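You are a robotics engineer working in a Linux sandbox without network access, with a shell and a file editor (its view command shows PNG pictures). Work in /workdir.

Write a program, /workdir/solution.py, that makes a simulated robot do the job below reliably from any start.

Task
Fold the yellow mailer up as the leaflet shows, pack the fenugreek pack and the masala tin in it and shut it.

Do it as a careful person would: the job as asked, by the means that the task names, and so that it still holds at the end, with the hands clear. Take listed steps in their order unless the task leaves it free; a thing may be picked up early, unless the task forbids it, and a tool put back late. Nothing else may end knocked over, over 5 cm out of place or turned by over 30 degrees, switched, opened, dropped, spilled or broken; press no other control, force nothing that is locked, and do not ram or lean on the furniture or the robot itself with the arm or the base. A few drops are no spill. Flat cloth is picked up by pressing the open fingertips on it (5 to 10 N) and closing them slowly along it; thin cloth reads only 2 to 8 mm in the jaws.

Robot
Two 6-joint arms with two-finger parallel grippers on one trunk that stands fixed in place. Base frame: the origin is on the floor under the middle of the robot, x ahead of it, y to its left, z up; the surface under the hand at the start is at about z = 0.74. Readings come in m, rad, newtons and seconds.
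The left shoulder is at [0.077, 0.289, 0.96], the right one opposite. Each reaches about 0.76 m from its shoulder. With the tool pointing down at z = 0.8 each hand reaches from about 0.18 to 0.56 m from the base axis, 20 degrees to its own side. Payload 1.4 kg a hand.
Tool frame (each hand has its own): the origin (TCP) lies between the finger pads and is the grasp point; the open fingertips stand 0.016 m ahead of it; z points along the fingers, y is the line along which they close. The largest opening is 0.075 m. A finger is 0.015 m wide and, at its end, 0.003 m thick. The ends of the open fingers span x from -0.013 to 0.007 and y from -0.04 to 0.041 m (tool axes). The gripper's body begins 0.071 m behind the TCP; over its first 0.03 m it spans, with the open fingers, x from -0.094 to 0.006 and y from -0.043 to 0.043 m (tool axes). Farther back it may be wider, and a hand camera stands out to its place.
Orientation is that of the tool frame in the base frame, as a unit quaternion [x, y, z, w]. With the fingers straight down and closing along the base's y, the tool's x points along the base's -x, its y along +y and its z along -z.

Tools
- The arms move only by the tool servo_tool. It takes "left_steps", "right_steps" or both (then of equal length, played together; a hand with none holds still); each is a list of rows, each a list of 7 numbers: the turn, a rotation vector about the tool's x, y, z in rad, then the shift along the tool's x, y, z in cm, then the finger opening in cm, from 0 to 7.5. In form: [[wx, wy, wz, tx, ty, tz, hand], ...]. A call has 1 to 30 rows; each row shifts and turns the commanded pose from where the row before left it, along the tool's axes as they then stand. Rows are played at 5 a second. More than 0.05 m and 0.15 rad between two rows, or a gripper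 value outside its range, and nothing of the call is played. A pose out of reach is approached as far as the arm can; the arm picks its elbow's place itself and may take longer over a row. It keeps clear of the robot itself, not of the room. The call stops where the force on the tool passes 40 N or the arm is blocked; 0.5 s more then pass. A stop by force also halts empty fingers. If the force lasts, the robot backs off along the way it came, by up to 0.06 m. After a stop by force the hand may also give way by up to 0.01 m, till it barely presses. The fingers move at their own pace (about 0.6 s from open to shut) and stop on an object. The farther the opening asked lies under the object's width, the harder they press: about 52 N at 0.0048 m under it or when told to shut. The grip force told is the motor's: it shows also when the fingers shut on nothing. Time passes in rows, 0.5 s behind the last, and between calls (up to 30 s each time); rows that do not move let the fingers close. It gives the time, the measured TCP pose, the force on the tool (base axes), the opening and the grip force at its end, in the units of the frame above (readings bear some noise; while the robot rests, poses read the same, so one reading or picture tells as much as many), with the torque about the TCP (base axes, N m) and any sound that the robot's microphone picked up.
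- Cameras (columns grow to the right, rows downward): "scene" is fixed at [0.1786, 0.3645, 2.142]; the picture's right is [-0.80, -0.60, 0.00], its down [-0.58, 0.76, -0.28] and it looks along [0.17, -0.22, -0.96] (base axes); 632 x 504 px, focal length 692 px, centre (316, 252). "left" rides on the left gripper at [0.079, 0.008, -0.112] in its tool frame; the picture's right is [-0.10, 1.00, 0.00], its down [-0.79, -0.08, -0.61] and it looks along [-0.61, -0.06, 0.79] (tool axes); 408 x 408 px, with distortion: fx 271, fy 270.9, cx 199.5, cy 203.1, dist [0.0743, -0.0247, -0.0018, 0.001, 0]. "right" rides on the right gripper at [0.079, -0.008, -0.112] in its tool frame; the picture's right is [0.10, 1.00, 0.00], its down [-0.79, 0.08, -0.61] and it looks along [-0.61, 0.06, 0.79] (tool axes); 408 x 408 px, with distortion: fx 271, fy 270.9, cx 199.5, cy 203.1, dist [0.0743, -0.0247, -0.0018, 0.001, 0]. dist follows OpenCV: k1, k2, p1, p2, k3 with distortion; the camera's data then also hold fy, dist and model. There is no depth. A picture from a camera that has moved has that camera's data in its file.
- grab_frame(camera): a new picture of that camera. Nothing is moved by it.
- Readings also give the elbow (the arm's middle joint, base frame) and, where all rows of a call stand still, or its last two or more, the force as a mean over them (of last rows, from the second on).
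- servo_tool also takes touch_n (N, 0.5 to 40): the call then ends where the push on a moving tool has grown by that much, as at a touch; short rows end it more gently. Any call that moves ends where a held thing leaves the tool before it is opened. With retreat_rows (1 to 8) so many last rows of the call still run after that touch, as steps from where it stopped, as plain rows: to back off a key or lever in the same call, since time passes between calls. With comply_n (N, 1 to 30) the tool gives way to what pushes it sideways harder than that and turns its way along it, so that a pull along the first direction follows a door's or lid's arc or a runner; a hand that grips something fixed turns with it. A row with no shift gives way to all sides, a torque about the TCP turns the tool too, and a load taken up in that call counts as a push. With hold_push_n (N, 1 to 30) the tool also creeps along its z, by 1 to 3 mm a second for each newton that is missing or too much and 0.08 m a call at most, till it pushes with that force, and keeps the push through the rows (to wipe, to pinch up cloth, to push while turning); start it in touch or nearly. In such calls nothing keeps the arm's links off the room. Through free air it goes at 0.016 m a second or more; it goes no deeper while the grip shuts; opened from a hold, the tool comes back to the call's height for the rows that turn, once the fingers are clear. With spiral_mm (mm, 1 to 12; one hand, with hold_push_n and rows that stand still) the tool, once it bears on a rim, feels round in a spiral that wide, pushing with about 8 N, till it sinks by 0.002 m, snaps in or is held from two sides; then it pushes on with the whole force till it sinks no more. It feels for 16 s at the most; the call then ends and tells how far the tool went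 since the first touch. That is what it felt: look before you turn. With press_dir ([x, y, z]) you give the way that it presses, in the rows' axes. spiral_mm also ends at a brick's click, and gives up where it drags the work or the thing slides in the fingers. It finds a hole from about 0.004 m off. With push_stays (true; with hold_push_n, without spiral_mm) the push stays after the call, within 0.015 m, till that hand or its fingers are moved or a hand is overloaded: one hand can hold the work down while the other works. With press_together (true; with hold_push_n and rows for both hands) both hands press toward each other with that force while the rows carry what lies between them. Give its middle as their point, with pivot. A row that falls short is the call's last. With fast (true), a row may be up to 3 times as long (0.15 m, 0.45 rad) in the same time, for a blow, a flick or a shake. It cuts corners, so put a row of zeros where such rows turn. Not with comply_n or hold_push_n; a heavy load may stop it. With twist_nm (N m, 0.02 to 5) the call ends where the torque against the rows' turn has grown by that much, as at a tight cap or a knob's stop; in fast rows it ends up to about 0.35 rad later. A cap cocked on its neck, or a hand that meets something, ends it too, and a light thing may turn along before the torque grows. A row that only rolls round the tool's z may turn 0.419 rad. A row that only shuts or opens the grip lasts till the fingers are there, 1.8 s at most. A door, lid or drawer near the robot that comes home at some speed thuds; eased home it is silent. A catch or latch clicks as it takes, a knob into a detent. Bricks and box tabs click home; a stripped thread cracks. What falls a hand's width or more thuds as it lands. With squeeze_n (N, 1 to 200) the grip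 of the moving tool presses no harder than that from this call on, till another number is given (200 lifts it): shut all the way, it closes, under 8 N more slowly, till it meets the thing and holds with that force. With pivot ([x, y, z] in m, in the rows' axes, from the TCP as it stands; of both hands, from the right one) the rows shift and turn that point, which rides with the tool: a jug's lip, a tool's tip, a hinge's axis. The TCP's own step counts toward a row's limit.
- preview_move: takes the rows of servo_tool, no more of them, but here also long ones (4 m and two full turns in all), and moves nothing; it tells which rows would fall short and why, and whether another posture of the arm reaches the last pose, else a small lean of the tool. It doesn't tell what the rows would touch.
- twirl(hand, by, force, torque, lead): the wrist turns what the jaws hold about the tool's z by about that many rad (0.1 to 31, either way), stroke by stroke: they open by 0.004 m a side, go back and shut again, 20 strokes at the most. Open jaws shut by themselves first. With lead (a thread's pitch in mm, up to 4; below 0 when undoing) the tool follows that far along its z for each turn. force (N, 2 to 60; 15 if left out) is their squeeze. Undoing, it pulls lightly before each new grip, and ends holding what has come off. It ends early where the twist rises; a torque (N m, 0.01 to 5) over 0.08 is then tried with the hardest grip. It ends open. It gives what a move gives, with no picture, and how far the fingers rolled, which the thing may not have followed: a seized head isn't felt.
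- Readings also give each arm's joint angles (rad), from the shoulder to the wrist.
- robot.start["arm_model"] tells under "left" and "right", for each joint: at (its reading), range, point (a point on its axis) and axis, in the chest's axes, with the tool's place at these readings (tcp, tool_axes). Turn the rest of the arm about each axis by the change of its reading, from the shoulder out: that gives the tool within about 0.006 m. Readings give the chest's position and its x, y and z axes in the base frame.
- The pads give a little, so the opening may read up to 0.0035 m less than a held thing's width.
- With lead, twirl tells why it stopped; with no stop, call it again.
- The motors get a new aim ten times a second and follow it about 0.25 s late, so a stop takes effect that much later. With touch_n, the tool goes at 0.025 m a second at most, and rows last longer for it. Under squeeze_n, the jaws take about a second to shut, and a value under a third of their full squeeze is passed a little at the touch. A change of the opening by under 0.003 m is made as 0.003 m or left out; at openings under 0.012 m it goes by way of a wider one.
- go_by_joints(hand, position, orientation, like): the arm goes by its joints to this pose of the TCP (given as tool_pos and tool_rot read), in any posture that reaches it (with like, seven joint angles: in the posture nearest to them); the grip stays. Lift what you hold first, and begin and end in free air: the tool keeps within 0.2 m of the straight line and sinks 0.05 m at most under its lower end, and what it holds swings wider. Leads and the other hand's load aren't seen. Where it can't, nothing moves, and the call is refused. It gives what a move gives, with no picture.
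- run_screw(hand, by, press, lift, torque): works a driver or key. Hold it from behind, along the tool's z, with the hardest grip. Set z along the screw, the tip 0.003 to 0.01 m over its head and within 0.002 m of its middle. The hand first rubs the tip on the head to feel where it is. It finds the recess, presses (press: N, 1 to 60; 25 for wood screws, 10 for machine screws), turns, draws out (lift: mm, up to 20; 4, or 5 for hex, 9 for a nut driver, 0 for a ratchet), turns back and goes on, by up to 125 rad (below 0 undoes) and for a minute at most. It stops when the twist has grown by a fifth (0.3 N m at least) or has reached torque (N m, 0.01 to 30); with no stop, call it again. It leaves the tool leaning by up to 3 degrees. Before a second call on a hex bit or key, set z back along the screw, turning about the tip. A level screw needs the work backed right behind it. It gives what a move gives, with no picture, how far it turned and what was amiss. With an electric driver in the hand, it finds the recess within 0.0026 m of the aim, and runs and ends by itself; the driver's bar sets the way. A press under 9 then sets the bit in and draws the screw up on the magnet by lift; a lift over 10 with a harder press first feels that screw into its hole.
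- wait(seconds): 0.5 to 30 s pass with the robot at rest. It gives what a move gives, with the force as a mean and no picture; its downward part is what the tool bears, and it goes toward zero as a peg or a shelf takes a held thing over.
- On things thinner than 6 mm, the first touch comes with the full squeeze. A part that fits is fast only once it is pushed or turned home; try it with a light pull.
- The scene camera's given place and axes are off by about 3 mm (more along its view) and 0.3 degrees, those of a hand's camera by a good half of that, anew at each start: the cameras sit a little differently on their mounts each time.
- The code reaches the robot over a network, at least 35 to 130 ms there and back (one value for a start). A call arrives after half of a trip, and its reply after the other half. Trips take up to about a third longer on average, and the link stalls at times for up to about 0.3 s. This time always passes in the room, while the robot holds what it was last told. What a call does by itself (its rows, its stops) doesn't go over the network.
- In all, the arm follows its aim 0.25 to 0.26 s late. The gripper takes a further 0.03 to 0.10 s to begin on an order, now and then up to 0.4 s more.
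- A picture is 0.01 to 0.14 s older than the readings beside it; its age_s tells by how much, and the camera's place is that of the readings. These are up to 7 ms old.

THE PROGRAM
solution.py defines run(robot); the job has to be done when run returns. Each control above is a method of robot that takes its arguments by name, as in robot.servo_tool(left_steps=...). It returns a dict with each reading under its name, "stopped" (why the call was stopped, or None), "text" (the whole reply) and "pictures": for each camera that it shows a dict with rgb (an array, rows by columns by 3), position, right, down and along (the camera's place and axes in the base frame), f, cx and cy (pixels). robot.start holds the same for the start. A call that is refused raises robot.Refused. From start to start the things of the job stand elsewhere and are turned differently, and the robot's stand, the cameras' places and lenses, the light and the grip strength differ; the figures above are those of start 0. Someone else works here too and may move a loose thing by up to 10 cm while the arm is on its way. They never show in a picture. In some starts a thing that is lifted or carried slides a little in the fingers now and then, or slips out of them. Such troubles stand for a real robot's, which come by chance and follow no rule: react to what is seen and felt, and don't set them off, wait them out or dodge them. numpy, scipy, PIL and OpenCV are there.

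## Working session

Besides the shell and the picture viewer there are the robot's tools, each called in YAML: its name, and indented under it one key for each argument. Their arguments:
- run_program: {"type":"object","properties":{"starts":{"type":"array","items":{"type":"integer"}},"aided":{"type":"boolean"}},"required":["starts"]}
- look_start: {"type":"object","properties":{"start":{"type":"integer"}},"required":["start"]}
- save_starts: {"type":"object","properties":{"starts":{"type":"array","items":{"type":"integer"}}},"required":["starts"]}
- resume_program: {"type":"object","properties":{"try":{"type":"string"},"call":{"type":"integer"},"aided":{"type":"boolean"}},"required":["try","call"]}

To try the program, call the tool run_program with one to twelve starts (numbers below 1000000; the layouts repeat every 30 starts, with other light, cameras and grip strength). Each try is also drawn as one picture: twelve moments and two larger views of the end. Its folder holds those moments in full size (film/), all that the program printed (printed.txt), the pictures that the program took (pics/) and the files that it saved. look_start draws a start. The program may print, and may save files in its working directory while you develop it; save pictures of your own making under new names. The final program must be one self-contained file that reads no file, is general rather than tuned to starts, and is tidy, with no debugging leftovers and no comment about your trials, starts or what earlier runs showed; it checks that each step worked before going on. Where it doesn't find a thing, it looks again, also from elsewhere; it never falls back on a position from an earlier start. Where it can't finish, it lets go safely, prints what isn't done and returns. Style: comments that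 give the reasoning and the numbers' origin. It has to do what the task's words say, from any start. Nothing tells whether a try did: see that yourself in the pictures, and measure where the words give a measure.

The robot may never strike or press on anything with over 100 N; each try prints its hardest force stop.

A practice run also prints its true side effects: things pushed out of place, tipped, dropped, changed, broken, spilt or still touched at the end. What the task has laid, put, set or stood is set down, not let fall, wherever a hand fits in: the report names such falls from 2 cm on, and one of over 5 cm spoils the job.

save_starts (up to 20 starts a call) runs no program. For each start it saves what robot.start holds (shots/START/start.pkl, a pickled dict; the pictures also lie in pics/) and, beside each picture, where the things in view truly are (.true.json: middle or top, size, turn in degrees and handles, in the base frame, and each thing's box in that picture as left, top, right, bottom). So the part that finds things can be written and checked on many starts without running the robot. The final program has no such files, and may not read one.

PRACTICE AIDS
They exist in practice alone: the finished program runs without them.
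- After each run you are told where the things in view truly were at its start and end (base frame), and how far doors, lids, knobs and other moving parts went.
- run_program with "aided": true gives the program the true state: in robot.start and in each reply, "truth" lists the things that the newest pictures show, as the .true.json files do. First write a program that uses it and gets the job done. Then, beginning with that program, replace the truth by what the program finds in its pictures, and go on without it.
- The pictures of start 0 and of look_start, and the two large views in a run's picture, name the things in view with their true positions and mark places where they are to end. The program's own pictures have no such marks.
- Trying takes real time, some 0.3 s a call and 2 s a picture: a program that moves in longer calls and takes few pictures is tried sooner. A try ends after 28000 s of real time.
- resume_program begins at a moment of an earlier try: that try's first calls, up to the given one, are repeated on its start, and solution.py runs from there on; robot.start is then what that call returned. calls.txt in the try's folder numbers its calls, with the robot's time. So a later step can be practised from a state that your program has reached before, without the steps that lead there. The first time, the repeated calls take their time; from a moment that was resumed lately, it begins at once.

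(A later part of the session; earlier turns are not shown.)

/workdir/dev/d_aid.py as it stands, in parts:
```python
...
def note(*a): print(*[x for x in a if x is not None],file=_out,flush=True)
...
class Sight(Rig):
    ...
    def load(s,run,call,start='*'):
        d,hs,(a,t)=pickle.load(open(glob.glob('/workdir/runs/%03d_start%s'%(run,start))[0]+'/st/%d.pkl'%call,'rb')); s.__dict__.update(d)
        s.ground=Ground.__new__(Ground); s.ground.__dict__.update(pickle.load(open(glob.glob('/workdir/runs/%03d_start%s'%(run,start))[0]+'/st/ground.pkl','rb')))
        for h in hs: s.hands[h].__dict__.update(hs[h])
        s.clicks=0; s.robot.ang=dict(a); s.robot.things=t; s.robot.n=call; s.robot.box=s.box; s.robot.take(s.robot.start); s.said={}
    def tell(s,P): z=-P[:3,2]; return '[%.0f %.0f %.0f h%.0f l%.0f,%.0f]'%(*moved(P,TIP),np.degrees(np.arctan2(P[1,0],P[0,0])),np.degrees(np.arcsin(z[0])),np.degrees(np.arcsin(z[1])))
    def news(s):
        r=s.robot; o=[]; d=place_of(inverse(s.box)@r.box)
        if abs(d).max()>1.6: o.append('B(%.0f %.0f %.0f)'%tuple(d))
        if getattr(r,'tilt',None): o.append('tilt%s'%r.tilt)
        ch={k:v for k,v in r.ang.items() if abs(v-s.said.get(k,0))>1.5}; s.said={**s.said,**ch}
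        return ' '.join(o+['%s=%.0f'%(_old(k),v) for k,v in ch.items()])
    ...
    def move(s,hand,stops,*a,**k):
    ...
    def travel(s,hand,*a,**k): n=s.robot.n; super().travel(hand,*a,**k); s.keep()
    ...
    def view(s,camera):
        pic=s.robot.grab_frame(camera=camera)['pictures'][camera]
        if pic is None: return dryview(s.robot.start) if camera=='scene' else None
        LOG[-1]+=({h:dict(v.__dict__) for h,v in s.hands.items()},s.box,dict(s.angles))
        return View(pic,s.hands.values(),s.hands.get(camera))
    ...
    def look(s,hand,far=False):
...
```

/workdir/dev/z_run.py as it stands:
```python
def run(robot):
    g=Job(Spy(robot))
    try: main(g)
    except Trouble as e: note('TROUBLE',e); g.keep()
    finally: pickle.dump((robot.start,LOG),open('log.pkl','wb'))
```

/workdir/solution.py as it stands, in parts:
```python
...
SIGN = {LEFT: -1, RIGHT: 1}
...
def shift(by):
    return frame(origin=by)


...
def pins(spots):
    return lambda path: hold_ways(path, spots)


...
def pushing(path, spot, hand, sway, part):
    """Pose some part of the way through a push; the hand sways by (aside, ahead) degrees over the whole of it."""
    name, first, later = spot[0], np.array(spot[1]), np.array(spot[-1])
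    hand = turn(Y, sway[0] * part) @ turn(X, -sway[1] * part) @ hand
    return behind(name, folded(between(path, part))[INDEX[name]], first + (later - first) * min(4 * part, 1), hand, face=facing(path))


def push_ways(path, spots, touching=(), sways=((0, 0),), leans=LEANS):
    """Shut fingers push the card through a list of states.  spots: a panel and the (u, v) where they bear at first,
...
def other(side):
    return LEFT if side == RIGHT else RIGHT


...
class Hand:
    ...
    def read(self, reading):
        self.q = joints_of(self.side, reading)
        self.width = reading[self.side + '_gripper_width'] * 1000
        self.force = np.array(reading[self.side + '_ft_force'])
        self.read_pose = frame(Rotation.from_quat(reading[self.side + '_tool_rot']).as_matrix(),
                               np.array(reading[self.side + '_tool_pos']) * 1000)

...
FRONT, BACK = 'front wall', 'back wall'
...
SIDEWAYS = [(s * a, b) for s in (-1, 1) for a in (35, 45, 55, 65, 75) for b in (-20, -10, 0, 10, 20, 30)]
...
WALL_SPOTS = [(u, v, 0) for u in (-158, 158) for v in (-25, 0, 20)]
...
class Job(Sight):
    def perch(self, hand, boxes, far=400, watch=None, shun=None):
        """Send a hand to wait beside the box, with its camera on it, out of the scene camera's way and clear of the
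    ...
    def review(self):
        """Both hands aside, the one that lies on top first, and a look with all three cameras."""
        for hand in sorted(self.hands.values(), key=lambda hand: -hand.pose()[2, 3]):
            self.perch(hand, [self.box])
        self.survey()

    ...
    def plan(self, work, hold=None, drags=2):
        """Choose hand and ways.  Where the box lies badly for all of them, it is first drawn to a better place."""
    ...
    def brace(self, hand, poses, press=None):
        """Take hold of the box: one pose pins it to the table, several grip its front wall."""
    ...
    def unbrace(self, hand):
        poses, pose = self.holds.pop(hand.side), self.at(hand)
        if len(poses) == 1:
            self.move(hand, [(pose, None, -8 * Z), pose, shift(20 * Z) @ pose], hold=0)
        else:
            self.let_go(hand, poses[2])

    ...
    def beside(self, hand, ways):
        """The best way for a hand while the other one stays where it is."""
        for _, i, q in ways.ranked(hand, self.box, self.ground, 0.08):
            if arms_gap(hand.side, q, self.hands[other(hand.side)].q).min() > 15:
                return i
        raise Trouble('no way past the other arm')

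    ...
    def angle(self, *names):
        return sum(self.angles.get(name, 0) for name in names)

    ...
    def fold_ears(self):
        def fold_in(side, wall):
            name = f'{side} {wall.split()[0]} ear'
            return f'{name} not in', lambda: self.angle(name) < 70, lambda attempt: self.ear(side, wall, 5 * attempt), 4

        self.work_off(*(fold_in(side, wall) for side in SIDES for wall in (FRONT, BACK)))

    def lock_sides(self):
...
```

```bash
cd /workdir; cat src/d_sight.py; cat dev/lab.py
```

```text
# ---------------------------------------------------------------- pictures
def project(picture, local):
    """Pixels of points given in the camera's axes."""
    x, y = np.moveaxis(local[..., :2] / np.maximum(local[..., 2:], 1e-3), -1, 0)
    if picture.get('dist') is not None:
        k1, k2, p1, p2, k3 = picture['dist']
        r2 = np.minimum(x * x + y * y, 1.6)
        gain = 1 + k1 * r2 + k2 * r2 ** 2 + k3 * r2 ** 3
        x, y = x * gain + 2 * p1 * x * y + p2 * (r2 + 2 * x * x), y * gain + p1 * (r2 + 2 * y * y) + 2 * p2 * x * y
    return np.stack([picture['f'] * x + picture['cx'], picture.get('fy', picture['f']) * y + picture['cy']], -1)


def sample(image, pixels):
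    pixels = np.asarray(pixels, np.float32).reshape(-1, pixels.shape[-2], 2)
    return cv2.remap(image, pixels, None, cv2.INTER_LINEAR)


def disc(radius):
    return cv2.getStructuringElement(cv2.MORPH_ELLIPSE, (2 * radius + 1,) * 2)


def camera_pose(picture):
    axes = Rotation.from_matrix(np.array([picture[key] for key in ('right', 'down', 'along')]).T).as_matrix()
    return frame(axes, np.array(picture['position']) * 1000)


def hand_parts(opening):
    """Convex pieces of the hand, each as its corners."""
    sections = finger_points(opening).reshape(2, len(FINGER), 4, 3)
    return [finger[i:i + 2].reshape(-1, 3) for finger in sections for i in range(len(FINGER) - 1)] \
        + list(CORNERS.reshape(len(BLOCKS), 8, 3))


class View:
    """A picture with its camera's pose; seen is 1 where neither arm is in the way."""

    def __init__(self, picture, hands, rider=None):
        self.picture, self.pose, self.rider = picture, camera_pose(picture), rider
        if rider:
            self.pose = rider.pose() @ shift(rider.seat) @ inverse(rider.read_pose) @ self.pose
        self.colour = cv2.GaussianBlur(picture['rgb'].astype(np.float32), (0, 0), 0.6)
        red, green, blue = np.moveaxis(self.colour, -1, 0)
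        self.yellow = np.clip((np.minimum(red, green * 1.25) - blue) / (np.maximum(red, green) * 0.6 + 90), 0, 1)
        hidden = np.zeros(red.shape, np.uint8)
        for hand in hands:
            parts = [moved(hand.pose(), part) for part in [hand.load] + hand_parts(hand.width)]
            if hand is rider:
                parts = parts[:-len(BLOCKS) + 1]
                hidden[300:] = 1
            else:
                joints = hand.placed(hand.q)[1]
                ball = unit(lattice(-np.ones(3), np.ones(3), 0.7)) * 55
                parts += [np.vstack([a + ball, b + ball]) for a, b in zip(joints, joints[1:])]
            for part in parts:
                local = moved(inverse(self.pose), part)
                local = local[local[:, 2] > 15]
                if len(local):
                    cv2.fillConvexPoly(hidden, cv2.convexHull(project(picture, local).round().astype(np.int32)), 1)
        self.seen = 1 - cv2.dilate(hidden, disc(7 if rider else 4)).astype(np.float32)
        self.layers = np.dstack([self.yellow, np.log(red + green + 30), self.seen])
        self.pivot = (rider.pose() if rider else self.pose)[:3, 3]
        self.doubt = rider.spread() if rider else np.eye(6) / 1e6

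    def pixels(self, points):
        return project(self.picture, moved(inverse(self.pose), points))


def fingertip(view, near):
    """Pixel of the dark point that juts up into a light patch of the picture, or None."""
    (x, y), zoom = near.round().astype(int), 4
    patch = cv2.resize(view.picture['rgb'][y - 16:y + 24, x - 16:x + 16, :2].mean(-1).astype(np.float32), None,
                       fx=zoom, fy=zoom, interpolation=cv2.INTER_CUBIC)
    dark, light = np.percentile(patch, 3), np.median(patch[:20])
    mask = cv2.morphologyEx((patch < (dark + light) / 2).astype(np.uint8), cv2.MORPH_OPEN, np.ones((7, 7), np.uint8))
    labels = cv2.connectedComponents(mask)[1]
    rows, columns = np.nonzero(labels == np.bincount(labels[-1], minlength=2)[1:].argmax() + 1)
    if light - dark < 50 or not len(rows) or rows.min() < 2:
        return None
    return np.array([x - 16.5 + (columns[rows < rows.min() + 4 * zoom].mean() + 0.5) / zoom, y - 16.5 + rows.min() / zoom])


def seat_of(view):
    """How far a hand's camera sits from its given place (tool axes), by where it sees the open fingertips; or None."""
    hand = view.rider
    mount = inverse(hand.read_pose) @ camera_pose(view.picture)
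    tips = np.array([(6.5, s * (hand.width / 2 + 1.5), 15.3) for s in (-1, 1)])

    def pixels(seat):
        return project(view.picture, moved(inverse(mount), tips - seat))

    found = [fingertip(view, near) for near in pixels(np.zeros(3))]
    if any(one is None for one in found):
        return None
    fit = least_squares(lambda seat: (pixels(seat) - found).ravel(), np.zeros(3))
    return fit.x if abs(fit.fun).max() < 1.2 and abs(fit.x).max() < 7 else None


# ---------------------------------------------------------------- the table
CELL, FIRST_CELL = 4, np.array([100, -700])
CELLS = np.stack(np.meshgrid(np.arange(100, 900, CELL), np.arange(-700, 800, CELL), indexing='ij'), -1)


def from_above(view, image, height=0):
    return sample(image, view.pixels(flat(CELLS) + (TABLE + height) * Z))


def cell_of(points):
    index = np.round((points[..., :2] - FIRST_CELL) / CELL).astype(int)
    return tuple(np.moveaxis(np.clip(index, 0, np.array(CELLS.shape[:2]) - 1), -1, 0))


def footprint(outlines, place, shape=CELLS.shape[:2], first=FIRST_CELL):
    mask = np.zeros(shape, np.uint8)
    for outline in outlines:
        corners = (moved(lying(*place), flat(outline))[:, 1::-1] - first[::-1]) / CELL
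        cv2.fillConvexPoly(mask, np.round(corners * 16).astype(np.int32), 1, shift=4)
    return mask


def best_match(image, outlines, holes, yaws):
    """(score, place) of the shape that is most like 1 in an image from above, with -1 in its holes and around it."""
    half, best = int(np.linalg.norm(np.vstack(outlines), axis=1).max() / CELL) + 5, (-1, None)
    image = np.pad(image, half)
    for yaw in yaws:
        whole, hole = (footprint(shapes, (0, 0, yaw), (2 * half + 1,) * 2, np.full(2, -half * CELL)).astype(np.float32)
                       for shapes in (outlines, holes))
        inner = whole - hole
        around = cv2.dilate(whole, disc(3)) - inner
        pattern = (inner / inner.sum() - around / around.sum()) / 2
        _, score, _, (j, i) = cv2.minMaxLoc(cv2.matchTemplate(image, pattern, cv2.TM_CCORR))
        best = max(best, (score, (*CELLS[i, j], yaw)))
    return best[0], np.array(best[1], float)


def find_blank(view):
    yellow = from_above(view, (view.yellow * 5 - 1.5).clip(-1, 1) * view.seen)
    return best_match(yellow, list(OUTLINE.values()), [], range(-180, 180, 4))


def rectangle(length, width):
    return np.array([(-1, -1), (1, -1), (1, 1), (-1, 1)]) * (length, width) / 2


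PACK, TIN = 'fenugreek pack', 'masala tin'
# Length, width and height; the white label's length and width; weights of log red, green and blue that pick out the colour.
ITEMS = {PACK: ((110, 54, 18), (92, 37), [(-1, 1, 0), (0, 2, -2)]), TIN: ((85, 52, 18), (68, 34), [(1, -2, 1), (1, 0, -1)])}
BOARD = 9


def hue(view, name):
    """1 where a picture has an item's colour, -1 where it has not."""
    shade = np.log(view.colour + 10)
    light = (view.colour.min(-1) > 70) & (view.yellow < 0.2)
    grey = np.median(shade[light], axis=0) if light.any() else 0
    return (((shade - grey) @ np.float32(ITEMS[name][2]).T).min(-1) * 6 - 1).clip(-1, 1)


def find_item(view, name, foot=BOARD):
    size, label, _ = ITEMS[name]
    image = from_above(view, hue(view, name) * view.seen, foot + size[2])
    return best_match(image, [rectangle(*size[:2])], [rectangle(*label)], range(-90, 90, 6))


class Ground:
    """Where the table ends in front, where it is free, and how high the things on it may stand."""

    def __init__(self, view, box, items):
        blank = cv2.dilate(footprint(OUTLINE.values(), place_of(box)), disc(3))
        known = from_above(view, view.seen) > 0.99
        colour = cv2.GaussianBlur(np.log(from_above(view, view.colour) + 10), (0, 0), 1)
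        tint = colour - np.median(colour[known & (cv2.dilate(blank, disc(6)) > blank)], axis=0)
        # The bare table changes only slowly in brightness, under soft shadows, and hardly at all in tint.
        busy = (np.hypot(*np.gradient(colour.mean(-1))) > 0.04) | (np.ptp(tint, axis=-1) > 0.25)
        plain = cv2.morphologyEx((known & ~busy) | blank, cv2.MORPH_OPEN, disc(3))
        labels = cv2.connectedComponents(plain, connectivity=4)[1]
        free = labels == labels[cell_of(box[:3, 3])]
        bright = free & (tint.mean(-1) > -0.4)
        first = bright.argmax(0)
        columns = np.flatnonzero(bright.any(0) & known[np.maximum(first - 5, 0), range(len(first))])
        self.edge = min(np.percentile(np.r_[CELLS[first[columns], 0, 0], box[0, 3]], 30) - 8, box[0, 3] - 90)
        front = CELLS[..., 0] < self.edge + 25
        self.margin = cv2.distanceTransform((free | front).astype(np.uint8), cv2.DIST_L2, 3) * CELL
        things = cv2.morphologyEx((known & busy & ~free & ~front).astype(np.uint8), cv2.MORPH_CLOSE, disc(5))
        # The board with what lies on it stands 27 mm high, cloths and the leaflet's lower part up to 120 mm.
        low = np.min([np.linalg.norm(CELLS - place[:2], axis=-1) for place in items], 0) < 115
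        self.height = cv2.dilate(cv2.morphologyEx(things, cv2.MORPH_OPEN, disc(3)) * np.where(low, 28, 120).astype(np.uint8), disc(2))

    def above(self, points):
        """How far points lie above the things on the table."""
        height = self.height[cell_of(points)]
        return np.where(height > 0, points[..., 2] - TABLE - height, 99)

    def bears(self, box, angles):
        """Whether the box can lie there: its floor on the table and all of it clear of other things."""
        points = moved(box, cloud(angles)[::3])
        corners = moved(box, flat(OUTLINE['floor']))
        return (corners[..., 0].min(-1) > self.edge - 10) & (self.margin[cell_of(points)].min(-1) > 3)


# ---------------------------------------------------------------- fitting the box to pictures
SLOTS = [anticlockwise([(s * 94, t * 18), (s * 100, t * 18), (s * 100, t * 45), (s * 94, t * 45)])[::-1]
         for s in (1, -1) for t in (1, -1)]


def lineage(name):
    return [name] + lineage(PANELS[name][0]) if PANELS[name][0] else []


def edge_table():
    """Points on the panels' outlines, their outward normals, their panels and the panel joined there (-1: cut edge)."""
    rows = []
    for name, outline in [*OUTLINE.items(), *(('floor', slot) for slot in SLOTS)]:
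        for point, normal in zip(*rim(outline, 5)):
            u, v = abs(point[0]), point[1]
            # The thumb notch and the locking tabs are not in the outlines.
            if (u < 12 and v < -120) or (u > 234 and 16 < abs(v) < 47):
                continue
            joined = [INDEX[to] for to in NAMES if to != name and outside(to, point + normal) < 0]
            rows.append((point, normal, INDEX[name], (joined + [-1])[0] if outline is OUTLINE[name] else -1))
    return [np.array(column) for column in zip(*rows)]


EDGE_POINT, EDGE_NORMAL, EDGE_PANEL, EDGE_JOINED = edge_table()
RIDES_ON = np.array([[to in lineage(name) for to in NAMES] for name in NAMES])
CREASE_POINT, _, CREASE_AXIS = map(np.array, zip(*[crease(name) for name in NAMES[1:2] + NAMES[1:]]))


def first_hit(panels, eye, rays):
    """For each ray, the panel that it meets first (-1: none) and how far away."""
    far = np.full((len(NAMES) + 1, len(rays)), 1e6, np.float32)
    for i, name in enumerate(NAMES):
        start, way = moved(inverse(panels[i]), eye), rays @ panels[i, :3, :3]
        run = (HALF * np.sign(start[2]) - start[2]) / (way[:, 2] + 1e-9)
        far[i + 1] = np.where((run > 0) & (outside(name, start + way * run[:, None]) < 0), run, 2e6)
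    return far.argmin(0) - 1, far.min(0)


class Fit:
    """The box's place, its creases' angles and the errors of the cameras' poses, fitted to the card's edges.
    x holds them in this order, the errors as a turn (degrees) about each view's pivot and a shift (mm)."""

    def __init__(self, views, place, angles, spreads):
        self.views = views
        self.prior = np.r_[place, [angles.get(name, 0) for name in NAMES], np.zeros(6 * len(views))]
        self.weight = np.linalg.inv(block_diag(np.diag(np.square(spreads) + 1e-6), *(view.doubt for view in views)))
        self.x = self.prior.copy()

    def error(self, k):
        return slice(3 + len(NAMES) + 6 * k, 9 + len(NAMES) + 6 * k)

    def angles(self):
        return dict(zip(NAMES[1:], self.x[4:]))

    def panels(self):
        return lying(*self.x[:3]) @ folded(self.angles())

    def camera(self, k):
        view, error = self.views[k], self.x[self.error(k)]
        return shift(view.pivot + error[3:]) @ frame(from_rotvec(np.radians(error[:3]))) @ shift(-view.pivot) @ view.pose

    def edges(self, k, panels):
        """The edges that a view should show: their panels, their points on the face turned to the camera, the way
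        out across them, and whether more card lies beyond."""
        view, camera = self.views[k], self.camera(k)
        eye, normals = camera[:3, 3], panels[:, :3, 2]
        face = np.sign(((eye - panels[:, :3, 3]) * normals).sum(1))
        spots = EDGE_POINT + np.outer(face[EDGE_PANEL], HALF * Z)
        rays = unit(carried(panels, EDGE_PANEL, spots) - eye)
        local = rays @ camera[:3, :3]
        some = np.flatnonzero((local[:, 2] > 0.55) & (abs((rays * normals[EDGE_PANEL]).sum(1)) > 0.05)
                              & (sample(view.seen, project(view.picture, local)[None])[0] > 0.9))
        rays, own, joined = rays[some], EDGE_PANEL[some], EDGE_JOINED[some]
        outward = (panels[own, :3, :3] @ EDGE_NORMAL[some, :, None])[..., 0]
        across = unit(np.cross(np.cross(normals[own], outward), rays))
        across *= np.sign((across * outward).sum(1, keepdims=True))
        steps = np.array([-0.6, 1.2, 3])[:, None, None] / view.picture['f']
        inner, near, beyond = first_hit(panels, eye, (rays + across * steps).reshape(-1, 3))[0].reshape(3, -1)
        # Between panels that lie nearly parallel there is no step in the shading.
        alike = (beyond >= 0) & (abs((normals[own] * normals[beyond]).sum(1)) > cos(22))
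        good = (inner == own) & ((near == beyond) | (near < 0)) & ~alike & ~((joined == beyond) & (joined > own))
        return own[good], spots[some][good], across[good], beyond[good] >= 0

    def measure(self, k, panels, edges, reach):
        """Where the picture has these edges (pixels outward), how clear they are there (0 to 1), and how many pixels
        a millimetre in each direction makes."""
        view, back, (own, spots, across, inside) = self.views[k], inverse(self.camera(k)), edges
        points = carried(panels, own, spots)
        pixels, *nudged = project(view.picture, moved(back, points + np.vstack([np.zeros(3), np.eye(3)])[:, None]))
        rates = np.stack([one - pixels for one in nudged], 1)
        normal = unit((rates * across[..., None]).sum(1))
        steps = np.arange(-reach - 1.5, reach + 1.6, 0.5)
        yellow, shade, seen = np.moveaxis(sample(view.layers, pixels[:, None] + normal[:, None] * steps[:, None]), -1, 0)
        step = np.where(inside[:, None], abs(shade[:, :-4] - shade[:, 4:]) / 0.12 * (np.maximum(yellow[:, :-4], yellow[:, 4:]) > 0.3),
                        (yellow[:, :-4] - yellow[:, 4:]) / 0.2 * (yellow[:, 4:] < 0.45))
        step *= (seen[:, :-4] > 0.9) & (seen[:, 4:] > 0.9)
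        before, here, after, steps = step[:, :-2], step[:, 1:-1], step[:, 2:], steps[3:-3]
        peaks = np.where((here >= before) & (here >= after), np.minimum(here, 1.5 + 0.1 * here), 0)
        rows, best = np.arange(len(own)), (peaks * np.exp(-0.5 * (steps / reach) ** 2)).argmax(1)
        a, b, c = before[rows, best], here[rows, best], after[rows, best]
        found = steps[best] + 0.5 * np.clip(0.5 * (a - c) / np.minimum(a - 2 * b + c, -1e-6), -1, 1)
        return found, np.clip(peaks[rows, best] * 1.6 - 0.6, 0, 1), (rates * normal[:, None]).sum(-1), points

    def slopes(self, k, panels, own, rate, points):
        """How many pixels outward each edge point moves for each entry of x."""
        slopes, moment = np.zeros((len(own), len(self.x))), np.cross(points, rate)
        hinges, axes = carried(panels, np.arange(len(NAMES)), CREASE_POINT), (panels[:, :3, :3] @ CREASE_AXIS[..., None])[..., 0]
        slopes[:, :2] = rate[:, :2]
        slopes[:, 2] = np.radians(np.cross(points - panels[0, :3, 3], rate)[:, 2])
        slopes[:, 3:3 + len(NAMES)] = np.radians(moment @ axes.T - rate @ np.cross(axes, hinges).T) * RIDES_ON[own]
        slopes[:, self.error(k)] = -np.c_[np.radians(np.cross(points - self.views[k].pivot, rate)), rate]
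        return slopes

    def refine(self, reaches):
        """Draw the model's edges onto the pictures', searching less far each time."""
        for turn_, reach in enumerate(reaches):
            panels = self.panels()
            if turn_ % 2 == 0:
                shown = [self.edges(k, panels) for k in range(len(self.views))]
            rows = []
            for k, edges in enumerate(shown):
                if len(edges[0]):
                    found, clear, rate, points = self.measure(k, panels, edges, reach)
                    # The card's outline is known to about half a millimetre, a picture's edge to a third of a pixel.
                    noise = np.hypot(max(0.35, reach / 6), np.linalg.norm(rate, axis=1) * 0.5) * np.where(edges[3], 1.5, 1)
                    rows.append((self.slopes(k, panels, edges[0], rate, points), found, clear, noise, np.full(len(found), k), edges[0]))
            if not rows:
                raise Trouble('the box is out of sight')
            slopes, found, clear, noise, self.view_of, self.panel_of = map(np.concatenate, zip(*rows))
            change = np.zeros(len(self.x))
            for slack in (4, 2, 1.5, 1.5):
                # Neighbouring points share their errors, so that some six of them count as one.
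                trust = clear / (1 + ((found - slopes @ change) / noise / slack) ** 2) / noise ** 2 / 6
                self.sureness = slopes.T @ (slopes * trust[:, None]) + self.weight
                change = np.linalg.solve(self.sureness, slopes.T @ (trust * found) + self.weight @ (self.prior - self.x))
            self.x = self.x + change
            self.miss = found - slopes @ change
            self.met = clear * (abs(self.miss) < 1 + 1.5 * noise)
        return self
import sys,time,pickle,glob,os; sys.path[:0]=['/workdir/dev','/workdir']
exec(''.join(open('/workdir/src/'+f).read() for f in('a_geometry.py','b_ways.py','c_motion.py','d_sight.py')))
np.set_printoptions(precision=1,suppress=True,linewidth=170)
def logs(run,start='*'): return pickle.load(open(glob.glob('/workdir/runs/%03d_start%s'%(run,start))[0]+'/log.pkl','rb'))[1]
def mkview(l,raw=False,seat=None):
    n,c,rd,r,ang,box=l[:6]; H={h:Hand(h,rd) for h in SIDES}
    if len(l)>6:
        for h in H:
            for k in('seat',) if raw else l[6][h]: H[h].__dict__[k]=l[6][h][k]
    if seat is not None and c in H: H[c].seat=seat[c]
    return View(r['pictures'][c],H.values(),H.get(c))
def draw(f,k,zoom=1,crop=None):
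    v=f.views[k]; P=f.panels(); own,spots,across,inside=f.edges(k,P); im=v.picture['rgb'][...,::-1].copy(); im=(255*(im/255.)**.8).astype(np.uint8); im[v.seen<.5]//=2
    q=project(v.picture,moved(inverse(f.camera(k)),carried(P,own,spots))); o=np.zeros(2)
    if not v.rider:
        c=project(v.picture,moved(inverse(f.camera(k)),P[0,:3,3]+(30,0,30))); zoom=408/(v.picture['f']/np.linalg.norm(P[0,:3,3]-v.pose[:3,3])*560); o=204-c*zoom
    elif zoom!=1: o=204-q.mean(0)*zoom
    im=cv2.warpAffine(im,np.array([[zoom,0,o[0]],[0,zoom,o[1]]],float),(408,408),flags=cv2.INTER_CUBIC)
    if len(own):
        found,clear,_,_=f.measure(k,P,(own,spots,across,inside),2)
        for p,a,b,i in zip(q*zoom+o,found,clear,inside): cv2.circle(im,tuple(p.round().astype(int).tolist()),1,((255,0,0) if i else (0,160,0)) if b>.5 and abs(a)<1.5 else (0,0,255),-1)
    return im
def sheet(ims,nc=4):
    ims=list(ims)
    while len(ims)%nc and len(ims)>nc: ims.append(ims[0]*0)
    cv2.imwrite('/workdir/v/a.png',np.vstack([np.hstack(ims[k:k+nc]) for k in range(0,len(ims),nc)]))
```

```bash
cd /workdir; cat > dev/x.py <<'E'
exec(open('/workdir/dev/x_main.py').read())
def resumed(g):
    g.load(83,348,12); g.verbose=True; g.lock_sides()
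E
cat src/a_*.py src/b_*.py src/c_*.py src/d_*.py dev/d_aid.py src/e_*.py dev/z_run.py dev/x.py > solution.py; python3 -c "import ast;ast.parse(open('solution.py').read())"; ls runs/083_start12/st | sort -n | tr '\n' ' ' | cut -c1-1500; grep -n -A6 'right wall not locked' runs/083_start12/out.txt | cut -c1-150 | head -20
```

```text
ground.pkl 2.pkl 3.pkl 5.pkl 6.pkl 8.pkl 9.pkl 10.pkl 11.pkl 12.pkl 14.pkl 15.pkl 16.pkl 17.pkl 18.pkl 19.pkl 24.pkl 25.pkl 26.pkl 27.pkl 28.pkl 29.pkl 31.pkl 32.pkl 33.pkl 34.pkl 35.pkl 36.pkl 41.pkl 42.pkl 43.pkl 44.pkl 45.pkl 46.pkl 47.pkl 48.pkl 49.pkl 52.pkl 53.pkl 54.pkl 55.pkl 56.pkl 57.pkl 58.pkl 59.pkl 60.pkl 62.pkl 63.pkl 65.pkl 66.pkl 67.pkl 68.pkl 69.pkl 70.pkl 72.pkl 73.pkl 74.pkl 75.pkl 76.pkl 77.pkl 79.pkl 80.pkl 81.pkl 82.pkl 83.pkl 84.pkl 85.pkl 86.pkl 87.pkl 89.pkl 90.pkl 91.pkl 92.pkl 93.pkl 94.pkl 99.pkl 100.pkl 101.pkl 102.pkl 103.pkl 104.pkl 106.pkl 107.pkl 108.pkl 109.pkl 110.pkl 115.pkl 116.pkl 117.pkl 118.pkl 119.pkl 120.pkl 121.pkl 122.pkl 123.pkl 125.pkl 126.pkl 127.pkl 128.pkl 129.pkl 130.pkl 135.pkl 136.pkl 137.pkl 138.pkl 139.pkl 140.pkl 141.pkl 142.pkl 143.pkl 145.pkl 146.pkl 147.pkl 148.pkl 149.pkl 152.pkl 153.pkl 154.pkl 155.pkl 156.pkl 157.pkl 158.pkl 159.pkl 160.pkl 161.pkl 163.pkl 164.pkl 165.pkl 166.pkl 167.pkl 172.pkl 173.pkl 174.pkl 175.pkl 176.pkl 177.pkl 178.pkl 179.pkl 180.pkl 182.pkl 183.pkl 184.pkl 185.pkl 186.pkl 187.pkl 188.pkl 189.pkl 190.pkl 191.pkl 193.pkl 194.pkl 195.pkl 196.pkl 197.pkl 198.pkl 199.pkl 200.pkl 201.pkl 202.pkl 203.pkl 205.pkl 206.pkl 207.pkl 208.pkl 209.pkl 210.pkl 211.pkl 212.pkl 213.pkl 214.pkl 215.pkl 216.pkl 217.pkl 218.pkl 220.pkl 221.pkl 223.pkl 224.pkl 225.pkl 226.pkl 227.pkl 228.pkl 229.pkl 230.pkl 231.pkl 232.pkl 233.pkl 234.pkl 236.pkl 237.pkl 238.pkl 239.pkl 240.pkl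 241.pkl 242.pkl 243.pkl 244.pkl 24
139:-- right wall not locked 0
140-drag [398. 158. -95.] [420. 200. -75.]
141-341 l 43 -73 35 F 1 -0 3 w44 
142-342 l 43 -69 35 F 0 -1 3 w3 B(0 -2 0)
143-343 l 19 -32 37 F -2 -3 0 w3 B(-42 19 19) tilt1
144-344 l 49 -70 85 F -0 -1 -1 w27 B(2 0 -1)
145-348 == t=826 [421. 198. -76.] B(2 0 -1)
--
173:-- right wall not locked 1
174-plan 0.45 right room 5 [-86 -74 77 h178 l-30,-3] [122 -20 78 h-118 l33,-38]
175-388 l -72 -78 39 F -1 1 2 w44 
176-389 l -74 -72 37 F 0 -2 8 w3 B(1 -8 0) LFE=84 LOW=41 FW=88 RFE=85 RBE=77
177-nudge ('flap', (78, 265)) [78 119 196 h0 l72,-10]
178-392 r 76 115 198 F 2 -6 -0 w0 
179-393 r 81 56 191 F -2 7 -0 w0 LBE=87 BW=91 L=3
--
266:TROUBLE right wall not locked
```

resume_program:
  try: "083_start12"
  call: 348
  aided: true

```text
start 12: the program ran to its end; ended at 1164 s after 179 calls; force stops 4, the hardest at 45 N; side effects: none; picture: runs/084_start12/film.png
truly, at the start (base frame, m): yellow mailer middle [0.466, 0.091, 0.741], turned -75.0 degrees; fenugreek pack middle [0.631, -0.26, 0.758], turned -79.0 degrees; yellow mailer inside top [0.469, 0.092, 0.743], turned -75.0 degrees; masala tin middle [0.539, -0.278, 0.758], turned -79.0 degrees; yellow mailer left inner wall middle [0.413, 0.288, 0.741], turned to 0.0 degrees (shut 90.0, open 0.0); yellow mailer left wall top middle [0.422, 0.255, 0.741], turned to 0.0 degrees (shut 90.0, open 0.0); yellow mailer left front ear middle [0.344, 0.19, 0.741], turned to -0.0 degrees (shut 90.0, open 0.0); yellow mailer left outer wall middle [0.431, 0.221, 0.741], turned to 0.0 degrees (shut 90.0, open 0.0); yellow mailer left back ear middle [0.521, 0.237, 0.741], turned to 0.0 degrees (shut 90.0, open 0.0); yellow t-shirt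 middle [0.683, -0.541, 0.772], its own corners (two of the hem, then the upper outer ends) [[0.604, -0.545, 0.741], [0.676, -0.537, 0.741], [0.732, -0.639, 0.741], [0.628, -0.464, 0.741]], the middle of its top edge [0.767, -0.564, 0.745], 21% lying open; yellow mailer front wall middle [0.376, 0.067, 0.741], turned to 0.0 degrees (shut 90.0, open 0.0); yellow mailer left lid wing middle [0.615, 0.25, 0.741], turned to 0.0 degrees (shut 90.0, open 0.0)
truly, at the end (base frame, m): yellow mailer middle [0.411, 0.238, 0.741], turned -95.0 degrees; fenugreek pack middle [0.631, -0.26, 0.758], turned -79.0 degrees; yellow mailer inside top [0.415, 0.238, 0.743], turned -95.0 degrees; masala tin middle [0.539, -0.278, 0.758], turned -79.0 degrees; yellow mailer left inner wall middle [0.422, 0.355, 0.818], turned to 30.9 degrees (shut 90.0, open 0.0); yellow mailer left front ear middle [0.382, 0.345, 0.775], turned to 80.9 degrees (shut 90.0, open 0.0); yellow mailer left wall top middle [0.424, 0.379, 0.794], turned to 55.5 degrees (shut 90.0, open 0.0); yellow mailer left lid wing middle [0.504, 0.345, 0.864], turned to 0.0 degrees (shut 90.0, open 0.0); yellow mailer right inner wall middle [0.399, 0.107, 0.819], turned to 62.6 degrees (shut 90.0, open 0.0); yellow mailer front wall middle [0.345, 0.244, 0.772], turned to 82.2 degrees (shut 90.0, open 0.0); yellow mailer left outer wall middle [0.422, 0.361, 0.766], turned to 51.5 degrees (shut 90.0, open 0.0); yellow mailer right front ear middle [0.363, 0.137, 0.775], turned to 79.5 degrees (shut 90.0, open 0.0); yellow mailer tuck flap middle [0.507, 0.229, 0.949], turned to 0.1 degrees (shut 90.0, open 0.0); yellow mailer right wall top middle [0.397, 0.091, 0.791], turned to 15.0 degrees (shut 90.0, open 0.0);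 yellow mailer left back ear middle [0.46, 0.337, 0.776], turned to 82.8 degrees (shut 90.0, open 0.0); yellow mailer lid middle [0.493, 0.231, 0.863], turned to 1.1 degrees (shut 90.0, open 0.0)
truly, parts that move: yellow mailer left inner wall turns from 90 (shut) to 0 (open) degrees: 0 at the start, 0 to 59.5 on the way, 30.9 at the end; yellow mailer left wall top turns from 90 (shut) to 0 (open) degrees: 0 at the start, 0 to 98 on the way, 55.5 at the end; yellow mailer left front ear turns from 90 (shut) to 0 (open) degrees: -0 at the start, -4.2 to 134 on the way, 80.9 at the end; yellow mailer left outer wall turns from 90 (shut) to 0 (open) degrees: 0 at the start, -0.1 to 91.3 on the way, 51.5 at the end; yellow mailer left back ear turns from 90 (shut) to 0 (open) degrees: 0 at the start, -4.6 to 140.4 on the way, 82.8 at the end; yellow mailer front wall turns from 90 (shut) to 0 (open) degrees: 0 at the start, 0 to 137.6 on the way, 82.2 at the end; yellow mailer left lid wing turns from 90 (shut) to 0 (open) degrees: 0 at the start, -0.2 to 0.1 on the way, 0 at the end; yellow mailer right inner wall turns from 90 (shut) to 0 (open) degrees: 0 at the start, 0 to 103.6 on the way, 62.6 at the end
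```

```bash
cd /workdir; grep -vE "settle|look|^plan|item seen" runs/084_start12/out.txt | cut -c1-150 | head -120
```

```text
-- right wall not locked 0
351 l -71 -74 40 F -2 1 2 w44 LFE=79 LOW=46 LBE=80 FW=82 RFE=79 ROW=44 RBE=77 BW=67
352 l -76 -71 37 F -0 -2 11 w3 B(-0 -5 0) LFE=83 FW=87 RFE=83
nudge ('flap', (78, 265)) [78 174 173 h50 l65,-20]
356 r 77 174 179 F 2 -8 0 w0 
357 r 85 64 188 F 0 5 -2 w0 tilt2 LFE=86 LOW=44 LBE=84 FW=89 BW=88 L=3
359 r 123 152 171 F -1 7 -1 w0 LFE=83 LBE=81 FW=87 BW=75 L=0
362 r 113 -19 98 F 2 -4 1 w25 RIW=3 RFE=90 RWT=4 ROW=90 RBE=89
363 r 113 -17 92 F 3 -3 1 w41 RIW=6 RWT=8
364 r 115 -15 85 F 3 -4 1 w56 RIW=10 RWT=12 RBE=91
365 r 104 -15 79 F 4 -4 3 w59 RIW=13 RWT=29 RBE=93
366 r 98 -15 71 F 3 -2 3 w59 RWT=47 RBE=96
367 r 97 -15 70 F 2 -2 4 w56 RWT=52
368 r 97 -15 67 F 1 -3 4 w53 RWT=61
369 r 101 -13 68 F -2 3 3 w53 ROW=88
370 r 107 -15 68 F -3 3 4 w51 RIW=15 RWT=63 ROW=84 RBE=88
371 r 115 -18 67 F -3 3 3 w51 RIW=13
372 r 127 -20 64 F -1 2 5 w51 RIW=11 RWT=73 ROW=78 RBE=86
373 r 133 -20 62 F -3 1 4 w51 RFE=88 RWT=80 ROW=72 RBE=83
374 r 136 -20 61 F -2 1 7 w51 RWT=82 ROW=70
375 r 134 -22 61 F 2 -0 5 w51 RIW=10 RWT=84 ROW=67 RBE=82
376 r 133 -23 60 F 4 -4 8 w51 
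377 r 122 -23 61 F 3 -4 7 w47 RIW=7 ROW=77 RBE=101
378 r 107 -22 60 F 4 -3 7 w44 RFE=89 ROW=88 RBE=125
379 r 104 -22 60 F 4 -5 9 w42 RWT=82 ROW=90 RBE=129
380 r 102 -22 61 F 5 -7 12 w39 
381 r 104 -19 63 F 5 -11 17 w35 
382 r 100 -8 65 F 5 -10 18 w35 B(-4 7 2) RFE=94 RWT=84
383 r 100 -7 67 F 3 -13 23 w35 B(-4 7 2) RBE=131
384 r 96 10 69 F 1 -13 22 w35 B(-7 25 3) LFE=80 FW=84 RFE=104 RBE=134
385 r 84 13 69 F -4 -2 10 w1 B(-7 25 3) RFE=89 RWT=87 ROW=87 RBE=124
386 r 80 13 67 F -1 -4 12 w1 B(-7 25 3) RFE=93 ROW=91 RBE=133
387 r 81 8 59 F 2 -10 26 w1 B(-7 25 3) RIW=5
388 r 81 7 57 F 2 -10 25 w1 B(-7 25 3) RWT=88
389 r 96 -40 81 F -3 3 0 w21 B(-4 21 1) RFE=86 RWT=76 ROW=69 RBE=84 BW=80
390 l -92 -59 85 F 1 -1 -2 w26 B(-6 12 3) FW=70 RIW=2 RFE=79 RWT=52 ROW=51 RBE=79
395 == t=918 [426. 207. -72.] B(-6 12 3) BW=78
-- right wall not locked 1
398 l -72 -86 36 F -0 -0 2 w44 
399 l -74 -72 37 F 2 -2 9 w3 B(1 -10 -0) LFE=84 FW=88 RFE=86 ROW=50 BW=76
nudge ('flap', (78, 265)) [78 126 194 h-0 l65,-20]
402 r 77 124 199 F 1 -6 1 w0 
403 r 84 55 190 F -1 7 -1 w0 tilt1 LBE=87 BW=90 L=3
405 r 123 105 199 F -1 7 -0 w0 LBE=81 BW=80 L=1
408 r 89 -17 88 F 4 -5 5 w61 RFE=89 RWT=57 ROW=81 RBE=87
409 r 92 -12 86 F 2 -4 4 w68 ROW=78
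410 r 99 -11 75 F 3 -4 4 w71 RIW=6 RWT=73 ROW=68 RBE=83
411 r 103 -13 65 F 1 1 -0 w68 RIW=10 RFE=87 RWT=88 ROW=58 RBE=80
412 r 101 -15 65 F -0 2 -2 w68 RIW=12 ROW=60
413 r 100 -18 63 F 1 -1 1 w68 B(0 -2 -1) ROW=62 RBE=83
414 r 97 -19 63 F 1 -1 -0 w68 B(1 -3 -2) ROW=65 RBE=88
415 r 101 -17 64 F -3 4 -0 w68 B(1 -3 -2) RIW=15 RWT=86
416 r 102 -18 63 F -5 5 -0 w68 B(1 -3 -2) RIW=17 RWT=84
417 r 111 -22 63 F -7 6 1 w61 B(3 -6 -2) tilt2 LFE=88 FW=92 RIW=93 RFE=88 RWT=18 ROW=61 RBE=81
418 r 114 -24 63 F -8 4 0 w60 B(6 -7 -2) tilt2 RIW=101 RWT=10
419 r 117 -24 65 F -11 4 0 w60 B(8 -9 -2) tilt2
420 r 120 -24 61 F -11 1 2 w60 B(9 -8 -2) tilt2 ROW=59
421 r 123 -25 62 F -8 1 0 w60 B(11 -9 -2) tilt2
422 r 122 -25 63 F -6 -0 0 w60 B(11 -10 -2) tilt2
423 r 121 -25 63 F -4 -3 1 w60 B(11 -10 -2) tilt2
424 r 118 -24 62 F 0 -4 3 w60 B(11 -10 -2) tilt1 RIW=102 RBE=84
425 r 114 -21 59 F 0 -6 4 w60 B(8 -8 -2) LFE=86 ROW=64 RBE=90
426 r 110 -19 59 F 1 -7 3 w60 B(7 -7 -1) FW=90 ROW=66 RBE=95
427 r 100 -15 58 F 3 -9 5 w60 B(5 -4 -1) RWT=8 ROW=74 RBE=110
428 r 92 -11 57 F 1 -8 7 w60 B(4 -1 -0) ROW=80 RBE=124
429 r 86 -0 55 F 1 -10 8 w60 B(3 9 -0) LFE=83 LBE=87 FW=87 ROW=87 RBE=141
430 r 82 15 52 F 4 -11 11 w61 B(-2 24 1) LFE=80 FW=84 RBE=142 BW=92 RLW=-4
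431 r 80 15 54 F -4 2 7 w61 B(-2 24 1) RBE=141
432 r 87 15 55 F -3 1 8 w61 B(-2 24 1) LBE=81 RWT=9 ROW=80 RBE=121 RLW=-2
433 !! ['stopped in row 8 (right hand): the arm was blocked; the commanded pose is now the measured one']
434 r 78 16 48 F 1 -1 2 w60 B(-2 24 1) LBE=88 RIW=97 RWT=14 ROW=86 RBE=137 RLW=-3
TROUBLE the right arm was stopped: stopped in row 8 (right hand): the arm was blocked; the commanded pose is now the measured one
435 r 85 -20 70 F -2 4 -0 w75 B(-1 22 -0) LBE=81 RIW=63 RFE=87 ROW=74 RBE=85 RLW=-1
436 l -95 -41 80 F 0 -1 -2 w23 B(-13 23 -2) LOW=42 FW=82 RFE=83 ROW=58 RBE=83
441 == t=1005 [435. 223. -75.] B(-13 23 -3) RFE=81 BW=78 L=-1
-- left wall not locked 0
drag [435. 223. -75.] [420. 240. -95.]
445 l -34 -74 37 F 0 -0 2 w44 ROW=52
446 l -35 -71 37 F 1 -0 3 w3 B(1 -3 -1)
447 l -76 -69 39 F 2 3 -1 w3 B(-21 -19 -20) tilt1 ROW=50 BW=76
448 l -30 -68 86 F -0 1 -1 w27 B(3 -8 0)
452 == t=1028 [412. 238. -95.] B(3 -8 0)
455 r 21 -72 40 F 4 -3 2 w44 
456 r 24 -66 38 F -0 -3 12 w3 B(-0 -6 0) LFE=82 FW=86 RFE=84
nudge ('flap', (-78, 265)) [-78 137 190 h-136 l-40,-25]
459 l -80 132 182 F -4 5 0 w0 
460 l -81 61 198 F -3 5 0 w0 tilt2 LFE=85 FW=89 RFE=86 RBE=86 BW=89 L=3
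462 l -114 112 223 F 1 -2 -2 w0 LFE=82 FW=86 RFE=84 RBE=83 BW=80
465 l -110 -31 95 F -4 1 -0 w25 LIW=4 LWT=5 LFE=90 LOW=90 LBE=90
466 l -112 -29 88 F -5 1 -0 w42 LIW=8 LWT=9
467 l -107 -28 85 F -5 2 1 w55 LIW=13 LWT=17
468 l -99 -28 78 F -4 1 2 w59 LWT=34 LBE=92
469 l -95 -27 68 F -2 1 2 w59 LWT=51 LBE=94
470 l -100 -28 63 F -2 2 2 w56 LWT=68 LOW=85 LBE=88
471 l -101 -27 63 F -2 2 3 w53 LWT=74 LOW=83
472 l -104 -28 63 F 2 -0 2 w53 
473 l -111 -26 62 F 3 -1 3 w53 LIW=11 LWT=80 LFE=88 LOW=78 LBE=86
474 l -123 -27 62 F 2 -2 3 w53 LWT=86 LOW=67 LBE=83
475 l -127 -27 61 F 3 -3 4 w53 LWT=88 LFE=86 LOW=65
476 l -136 -26 59 F 3 -2 4 w50 LWT=94 LFE=85 LOW=54 LBE=79
477 l -144 -27 56 F 1 -2 4 w50 LIW=10 LWT=98 LOW=47 LBE=76
478 l -135 -27 60 F -3 3 2 w50 LIW=8 LOW=53 LBE=82
479 l -127 -27 62 F -2 2 0 w50 LWT=95 LOW=59 LBE=84
480 l -111 -30 65 F -3 3 1 w47 LIW=6 LWT=86 LFE=87 LOW=72
481 l -100 -30 65 F -3 2 0 w44 LWT=83 LOW=80 LBE=94
482 l -94 -30 63 F -3 1 2 w41 LOW=84 LBE=102
483 l -90 -30 61 F -3 0 4 w38 LIW=9 LWT=80 LFE=89 LOW=88 LBE=110
484 l -86 -29 59 F -2 -3 12 w36 LIW=23 LWT=72 LFE=91 LOW=90 LBE=115
485 l -87 -28 58 F -0 -12 26 w34 LIW=60 LWT=47 LFE=115 LBE=113
486 !! ['stopped in row 4 (left hand): the force on the tool passed its limit at 45 N (the readings are from after the stop); the commanded pose is no
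487 l -86 -22 60 F 2 -2 4 w34 B(1 6 -1) LIW=54 LWT=52 LFE=94 LBE=111
TROUBLE the left arm was stopped: stopped in row 4 (left hand): the force on the tool passed its limit at 45 N (the readings are from after the stop);
488 l -87 -46 96 F -0 1 -1 w54 B(1 6 -1) LIW=31 LWT=56 LFE=84 LOW=52 LBE=81
489 r 55 -62 63 F -4 2 -0 w23 B(0 6 0) LFE=81 FW=82 RFE=80
494 == t=1102 [413. 237. -95.] B(0 6 0) L=1
-- left wall not locked 1
497 r 22 -72 42 F 5 -2 1 w44 
498 r 24 -65 40 F 4 -4 13 w3 B(0 -5 0) LFE=84 LOW=49 FW=87 RFE=84 ROW=47 BW=78
nudge ('flap', (-78, 265)) [-78 118 197 h-136 l-40,-25]
501 l -83 114 181 F -4 4 0 w0 
```

```bash
cd /workdir; for s in 3 7 9 12; do echo "## $s"; grep -B1 -A9 'back wall not up 0' runs/083_start$s/out.txt | cut -c1-150; done
```

```text
## 3
118 == t=245 [ 443.  160. -104.] B(-0 -3 -0)
-- back wall not up 0
plan 1.24 right room 17 [-158 0 2 h-59 l-29,-10] [138 178 77 h-82 l75,-0]
125 r 130 -46 84 F 0 2 3 w0 LBE=-2 RLW=13
126 wait LBE=-4 RBE=-4
127 r 178 128 127 F -1 4 -2 w0 BW=79 LBE=-1 RBE=-1 RLW=2
133 == t=310 [ 406.  192. -120.] B(-22 -44 -16)
-- left front ear not in 0
plan 1.64 left room 17 [80 -30 2 h-90 l-0,-10] [-143 -86 19 h-30 l-15,-10]
140 l -83 -40 25 F -4 3 -2 w0 FW=76 LFE=134
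141 wait LFE=136
## 7
148 == t=293 [ 439.  144. -127.] B(-2 -2 1)
-- back wall not up 0
plan 1.16 right room 15 [-158 20 2 h-52 l-27,-25] [138 176 80 h-29 l38,30]
155 r 130 -50 76 F 1 3 3 w0 B(0 -2 -1) RBE=-2 RLW=16 LBE=-2
156 wait B(0 -2 -1) RBE=-4 LBE=-4
157 r 157 144 147 F -0 -0 -2 w0 B(0 -2 -1) RBE=-1 RLW=6 BW=79 LBE=-1 L=1
163 == t=360 [ 437.  145. -128.] B(0 -2 -1)
-- left front ear not in 0
plan 1.52 left room 16 [80 -30 2 h-90 l-0,-10] [-143 -85 20 h-30 l-15,-10]
170 l -79 -39 25 F -5 5 -2 w0 FW=76 LFE=136
172 l -133 -38 64 F 0 1 -2 w0 LFE=81
## 9
139 == t=306 [ 387.  108. -126.] B(1 -7 2)
-- back wall not up 0
plan 1.50 right room 12 [-158 0 2 h-59 l-29,-10] [78 224 124 h-65 l45,30]
147 r 77 -113 105 F 1 1 3 w0 BW=119 LBE=-4 L=17
148 wait LBE=-6
149 r 112 170 210 F 0 -1 -3 w0 BW=81 LBE=-1 L=6
155 == t=372 [ 387.  108. -126.] 
-- left front ear not in 0
plan 1.60 left room 17 [80 0 2 h0 l-0,5] [-143 -81 20 h0 l-29,-10]
163 l -79 -40 29 F -3 2 -1 w0 FW=76 LFE=138
165 l -143 -37 64 F 0 0 -1 w0 LFE=82
## 12
206 == t=429 [ 431.  197. -103.] B(-5 -8 1)
-- back wall not up 0
plan 1.25 right room 17 [-158 0 2 h-59 l-29,-10] [138 175 80 h-82 l75,-0]
213 r 130 -46 83 F -1 1 3 w0 LBE=-2 RLW=13
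214 wait LBE=-5 RBE=-5
215 r 175 124 131 F -2 5 -2 w0 LBE=-1 RBE=-1 BW=80 RLW=2
221 == t=493 [ 430.  197. -103.] 
-- left front ear not in 0
plan 1.54 left room 13 [80 0 2 h31 l15,5] [-143 -82 20 h0 l-15,-10]
229 l -81 -41 26 F -3 3 -2 w0 LFE=133 FW=77
231 l -136 -38 69 F 1 -0 -1 w0 LFE=79
```

```bash
cd /workdir; cat > dev/x.py <<'E'
exec(open('/workdir/dev/x_main.py').read())
def resumed(g):
    g.load(83,118,3); g.verbose=True; g.loud=True
    to,bend=140,16
    changes=[{BACK: (g.angle(BACK) + to) / 2, 'lid': 0.7 * bend}, {BACK: to, 'lid': bend}]
    path = [dict(g.angles)] + [{**g.angles, **change} for change in changes]
    spots=[(side + ' wing', (s * 138, 200), (s * 122, 200)) for side, s in SIGN.items()]
    work, hold = push_ways(path, spots, (BACK,'lid'), [(0, 0), (0, -20), (0, -40)], SIDEWAYS), pins(WALL_SPOTS)(path)
    hand, i, j = g.plan(work, hold)
    holder = g.hands[other(hand.side)]
    g.brace(holder, hold.poses[j])
    g.travel(hand, g.box @ work.poses[i, 0], 0); g.look(hand)
    g.move(hand, [work.poses[i, 1]], step=15, hold=0)
    parts = np.linspace(0, 1, 14); arc = [pushing(path, *work.details[i], part) for part in parts]
    g.move(hand, arc, step=14); g.view('scene'); note(g.news())
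    g.unbrace(holder)
    g.angles={**path[-1],BACK:137,'lid':12}
    s=SIGN[holder.side]
    p2=[dict(g.angles),{**g.angles,BACK:152,'lid':0}]
    ways=push_ways(p2,[(BACK,(s*u,112)) for u in (50,70)],(BACK,'lid'))
    k=g.beside(holder,ways); note(g.tell(ways.poses[k,2]))
    g.travel(holder,g.box@ways.poses[k,0],0); g.look(holder)
    g.move(holder,[ways.poses[k,1]],step=15)
    for part,press in ((0,0),(.3,6),(.6,12),(.8,18),(1,24),(1,30)):
        g.move(holder,[(pushing(p2,*ways.details[k],part),0,press*(-Z*.87-Y*.3))],hold=6); g.view('scene'); note(press,g.news(),g.robot.ang[BACK],g.robot.ang['lid'])
    g.move(holder,[ways.poses[k,2],ways.poses[k,1],ways.poses[k,0]],hold=0)
    g.perch(holder,[g.box])
    back = [pose for pose, part in zip(arc, parts) if part>.3][::-1]
    g.move(hand, back + [back[-1] @ shift(-45 * Z)], hold=0)
    g.review(); g.verbose=False; g.fold_ears(); g.lock_sides()
E
cat src/a_*.py src/b_*.py src/c_*.py src/d_*.py dev/d_aid.py src/e_*.py dev/z_run.py dev/x.py > solution.py; cat dev/dry.py
```

```text
# dry run: an ideal robot; the card does not move
import sys,os,pickle,runpy,glob,time,numpy as np
os.makedirs('/tmp/dry%s'%sys.argv[1:2][0:1].__repr__().strip("[]'"),exist_ok=True); os.chdir('/tmp/dry%s'%sys.argv[1:2].__repr__().strip("[]'")); sys.path.insert(0,'/workdir')
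from util import load
G=runpy.run_path('/workdir/solution.py'); st,tr=load(int(sys.argv[1]) if len(sys.argv)>1 else 19); st['truth']=[]
class Rb:
    start=st; Refused=Exception; T=0
    def servo_tool(s,**k): s.T+=.2*len(k.get('left_steps') or k.get('right_steps'))+.7; return dict(st,t=s.T,stopped=None,text='t:')
    def wait(s,seconds): s.T+=seconds; return dict(st,t=s.T,stopped=None,text='t:')
    def grab_frame(s,camera): return {'pictures':{camera:None}}
def heard(s,r):
    for h in s.hands.values(): h.q=h.goal; h.read_pose=G['forward'](h.side,h.q)[0]; h.width=max(h.opening,3) if h.opening<30 or h.opening>74 else (54 if h.opening<44.5 else h.opening+6)
G['Rig'].heard=heard; G['Sight'].loud=False; G['Sight'].dry=True; rb=Rb(); t=time.time(); g=G['Job'](G['Spy'](rb))
g.robot.things={k:v for k,v in tr.items() if 'yellow' not in k}
try: G['main'](g); ok='dry ok'
except G["Trouble"] as e:
    import traceback; ok="TROUBLE %s"%e; print(traceback.format_exc()[-900:])
print(''.join(l for l in open('out.txt') if '==' not in l and ' F ' not in l),end=''); print(ok,'%.0f s sim, %.0f s cpu'%(rb.T,time.time()-t))
```

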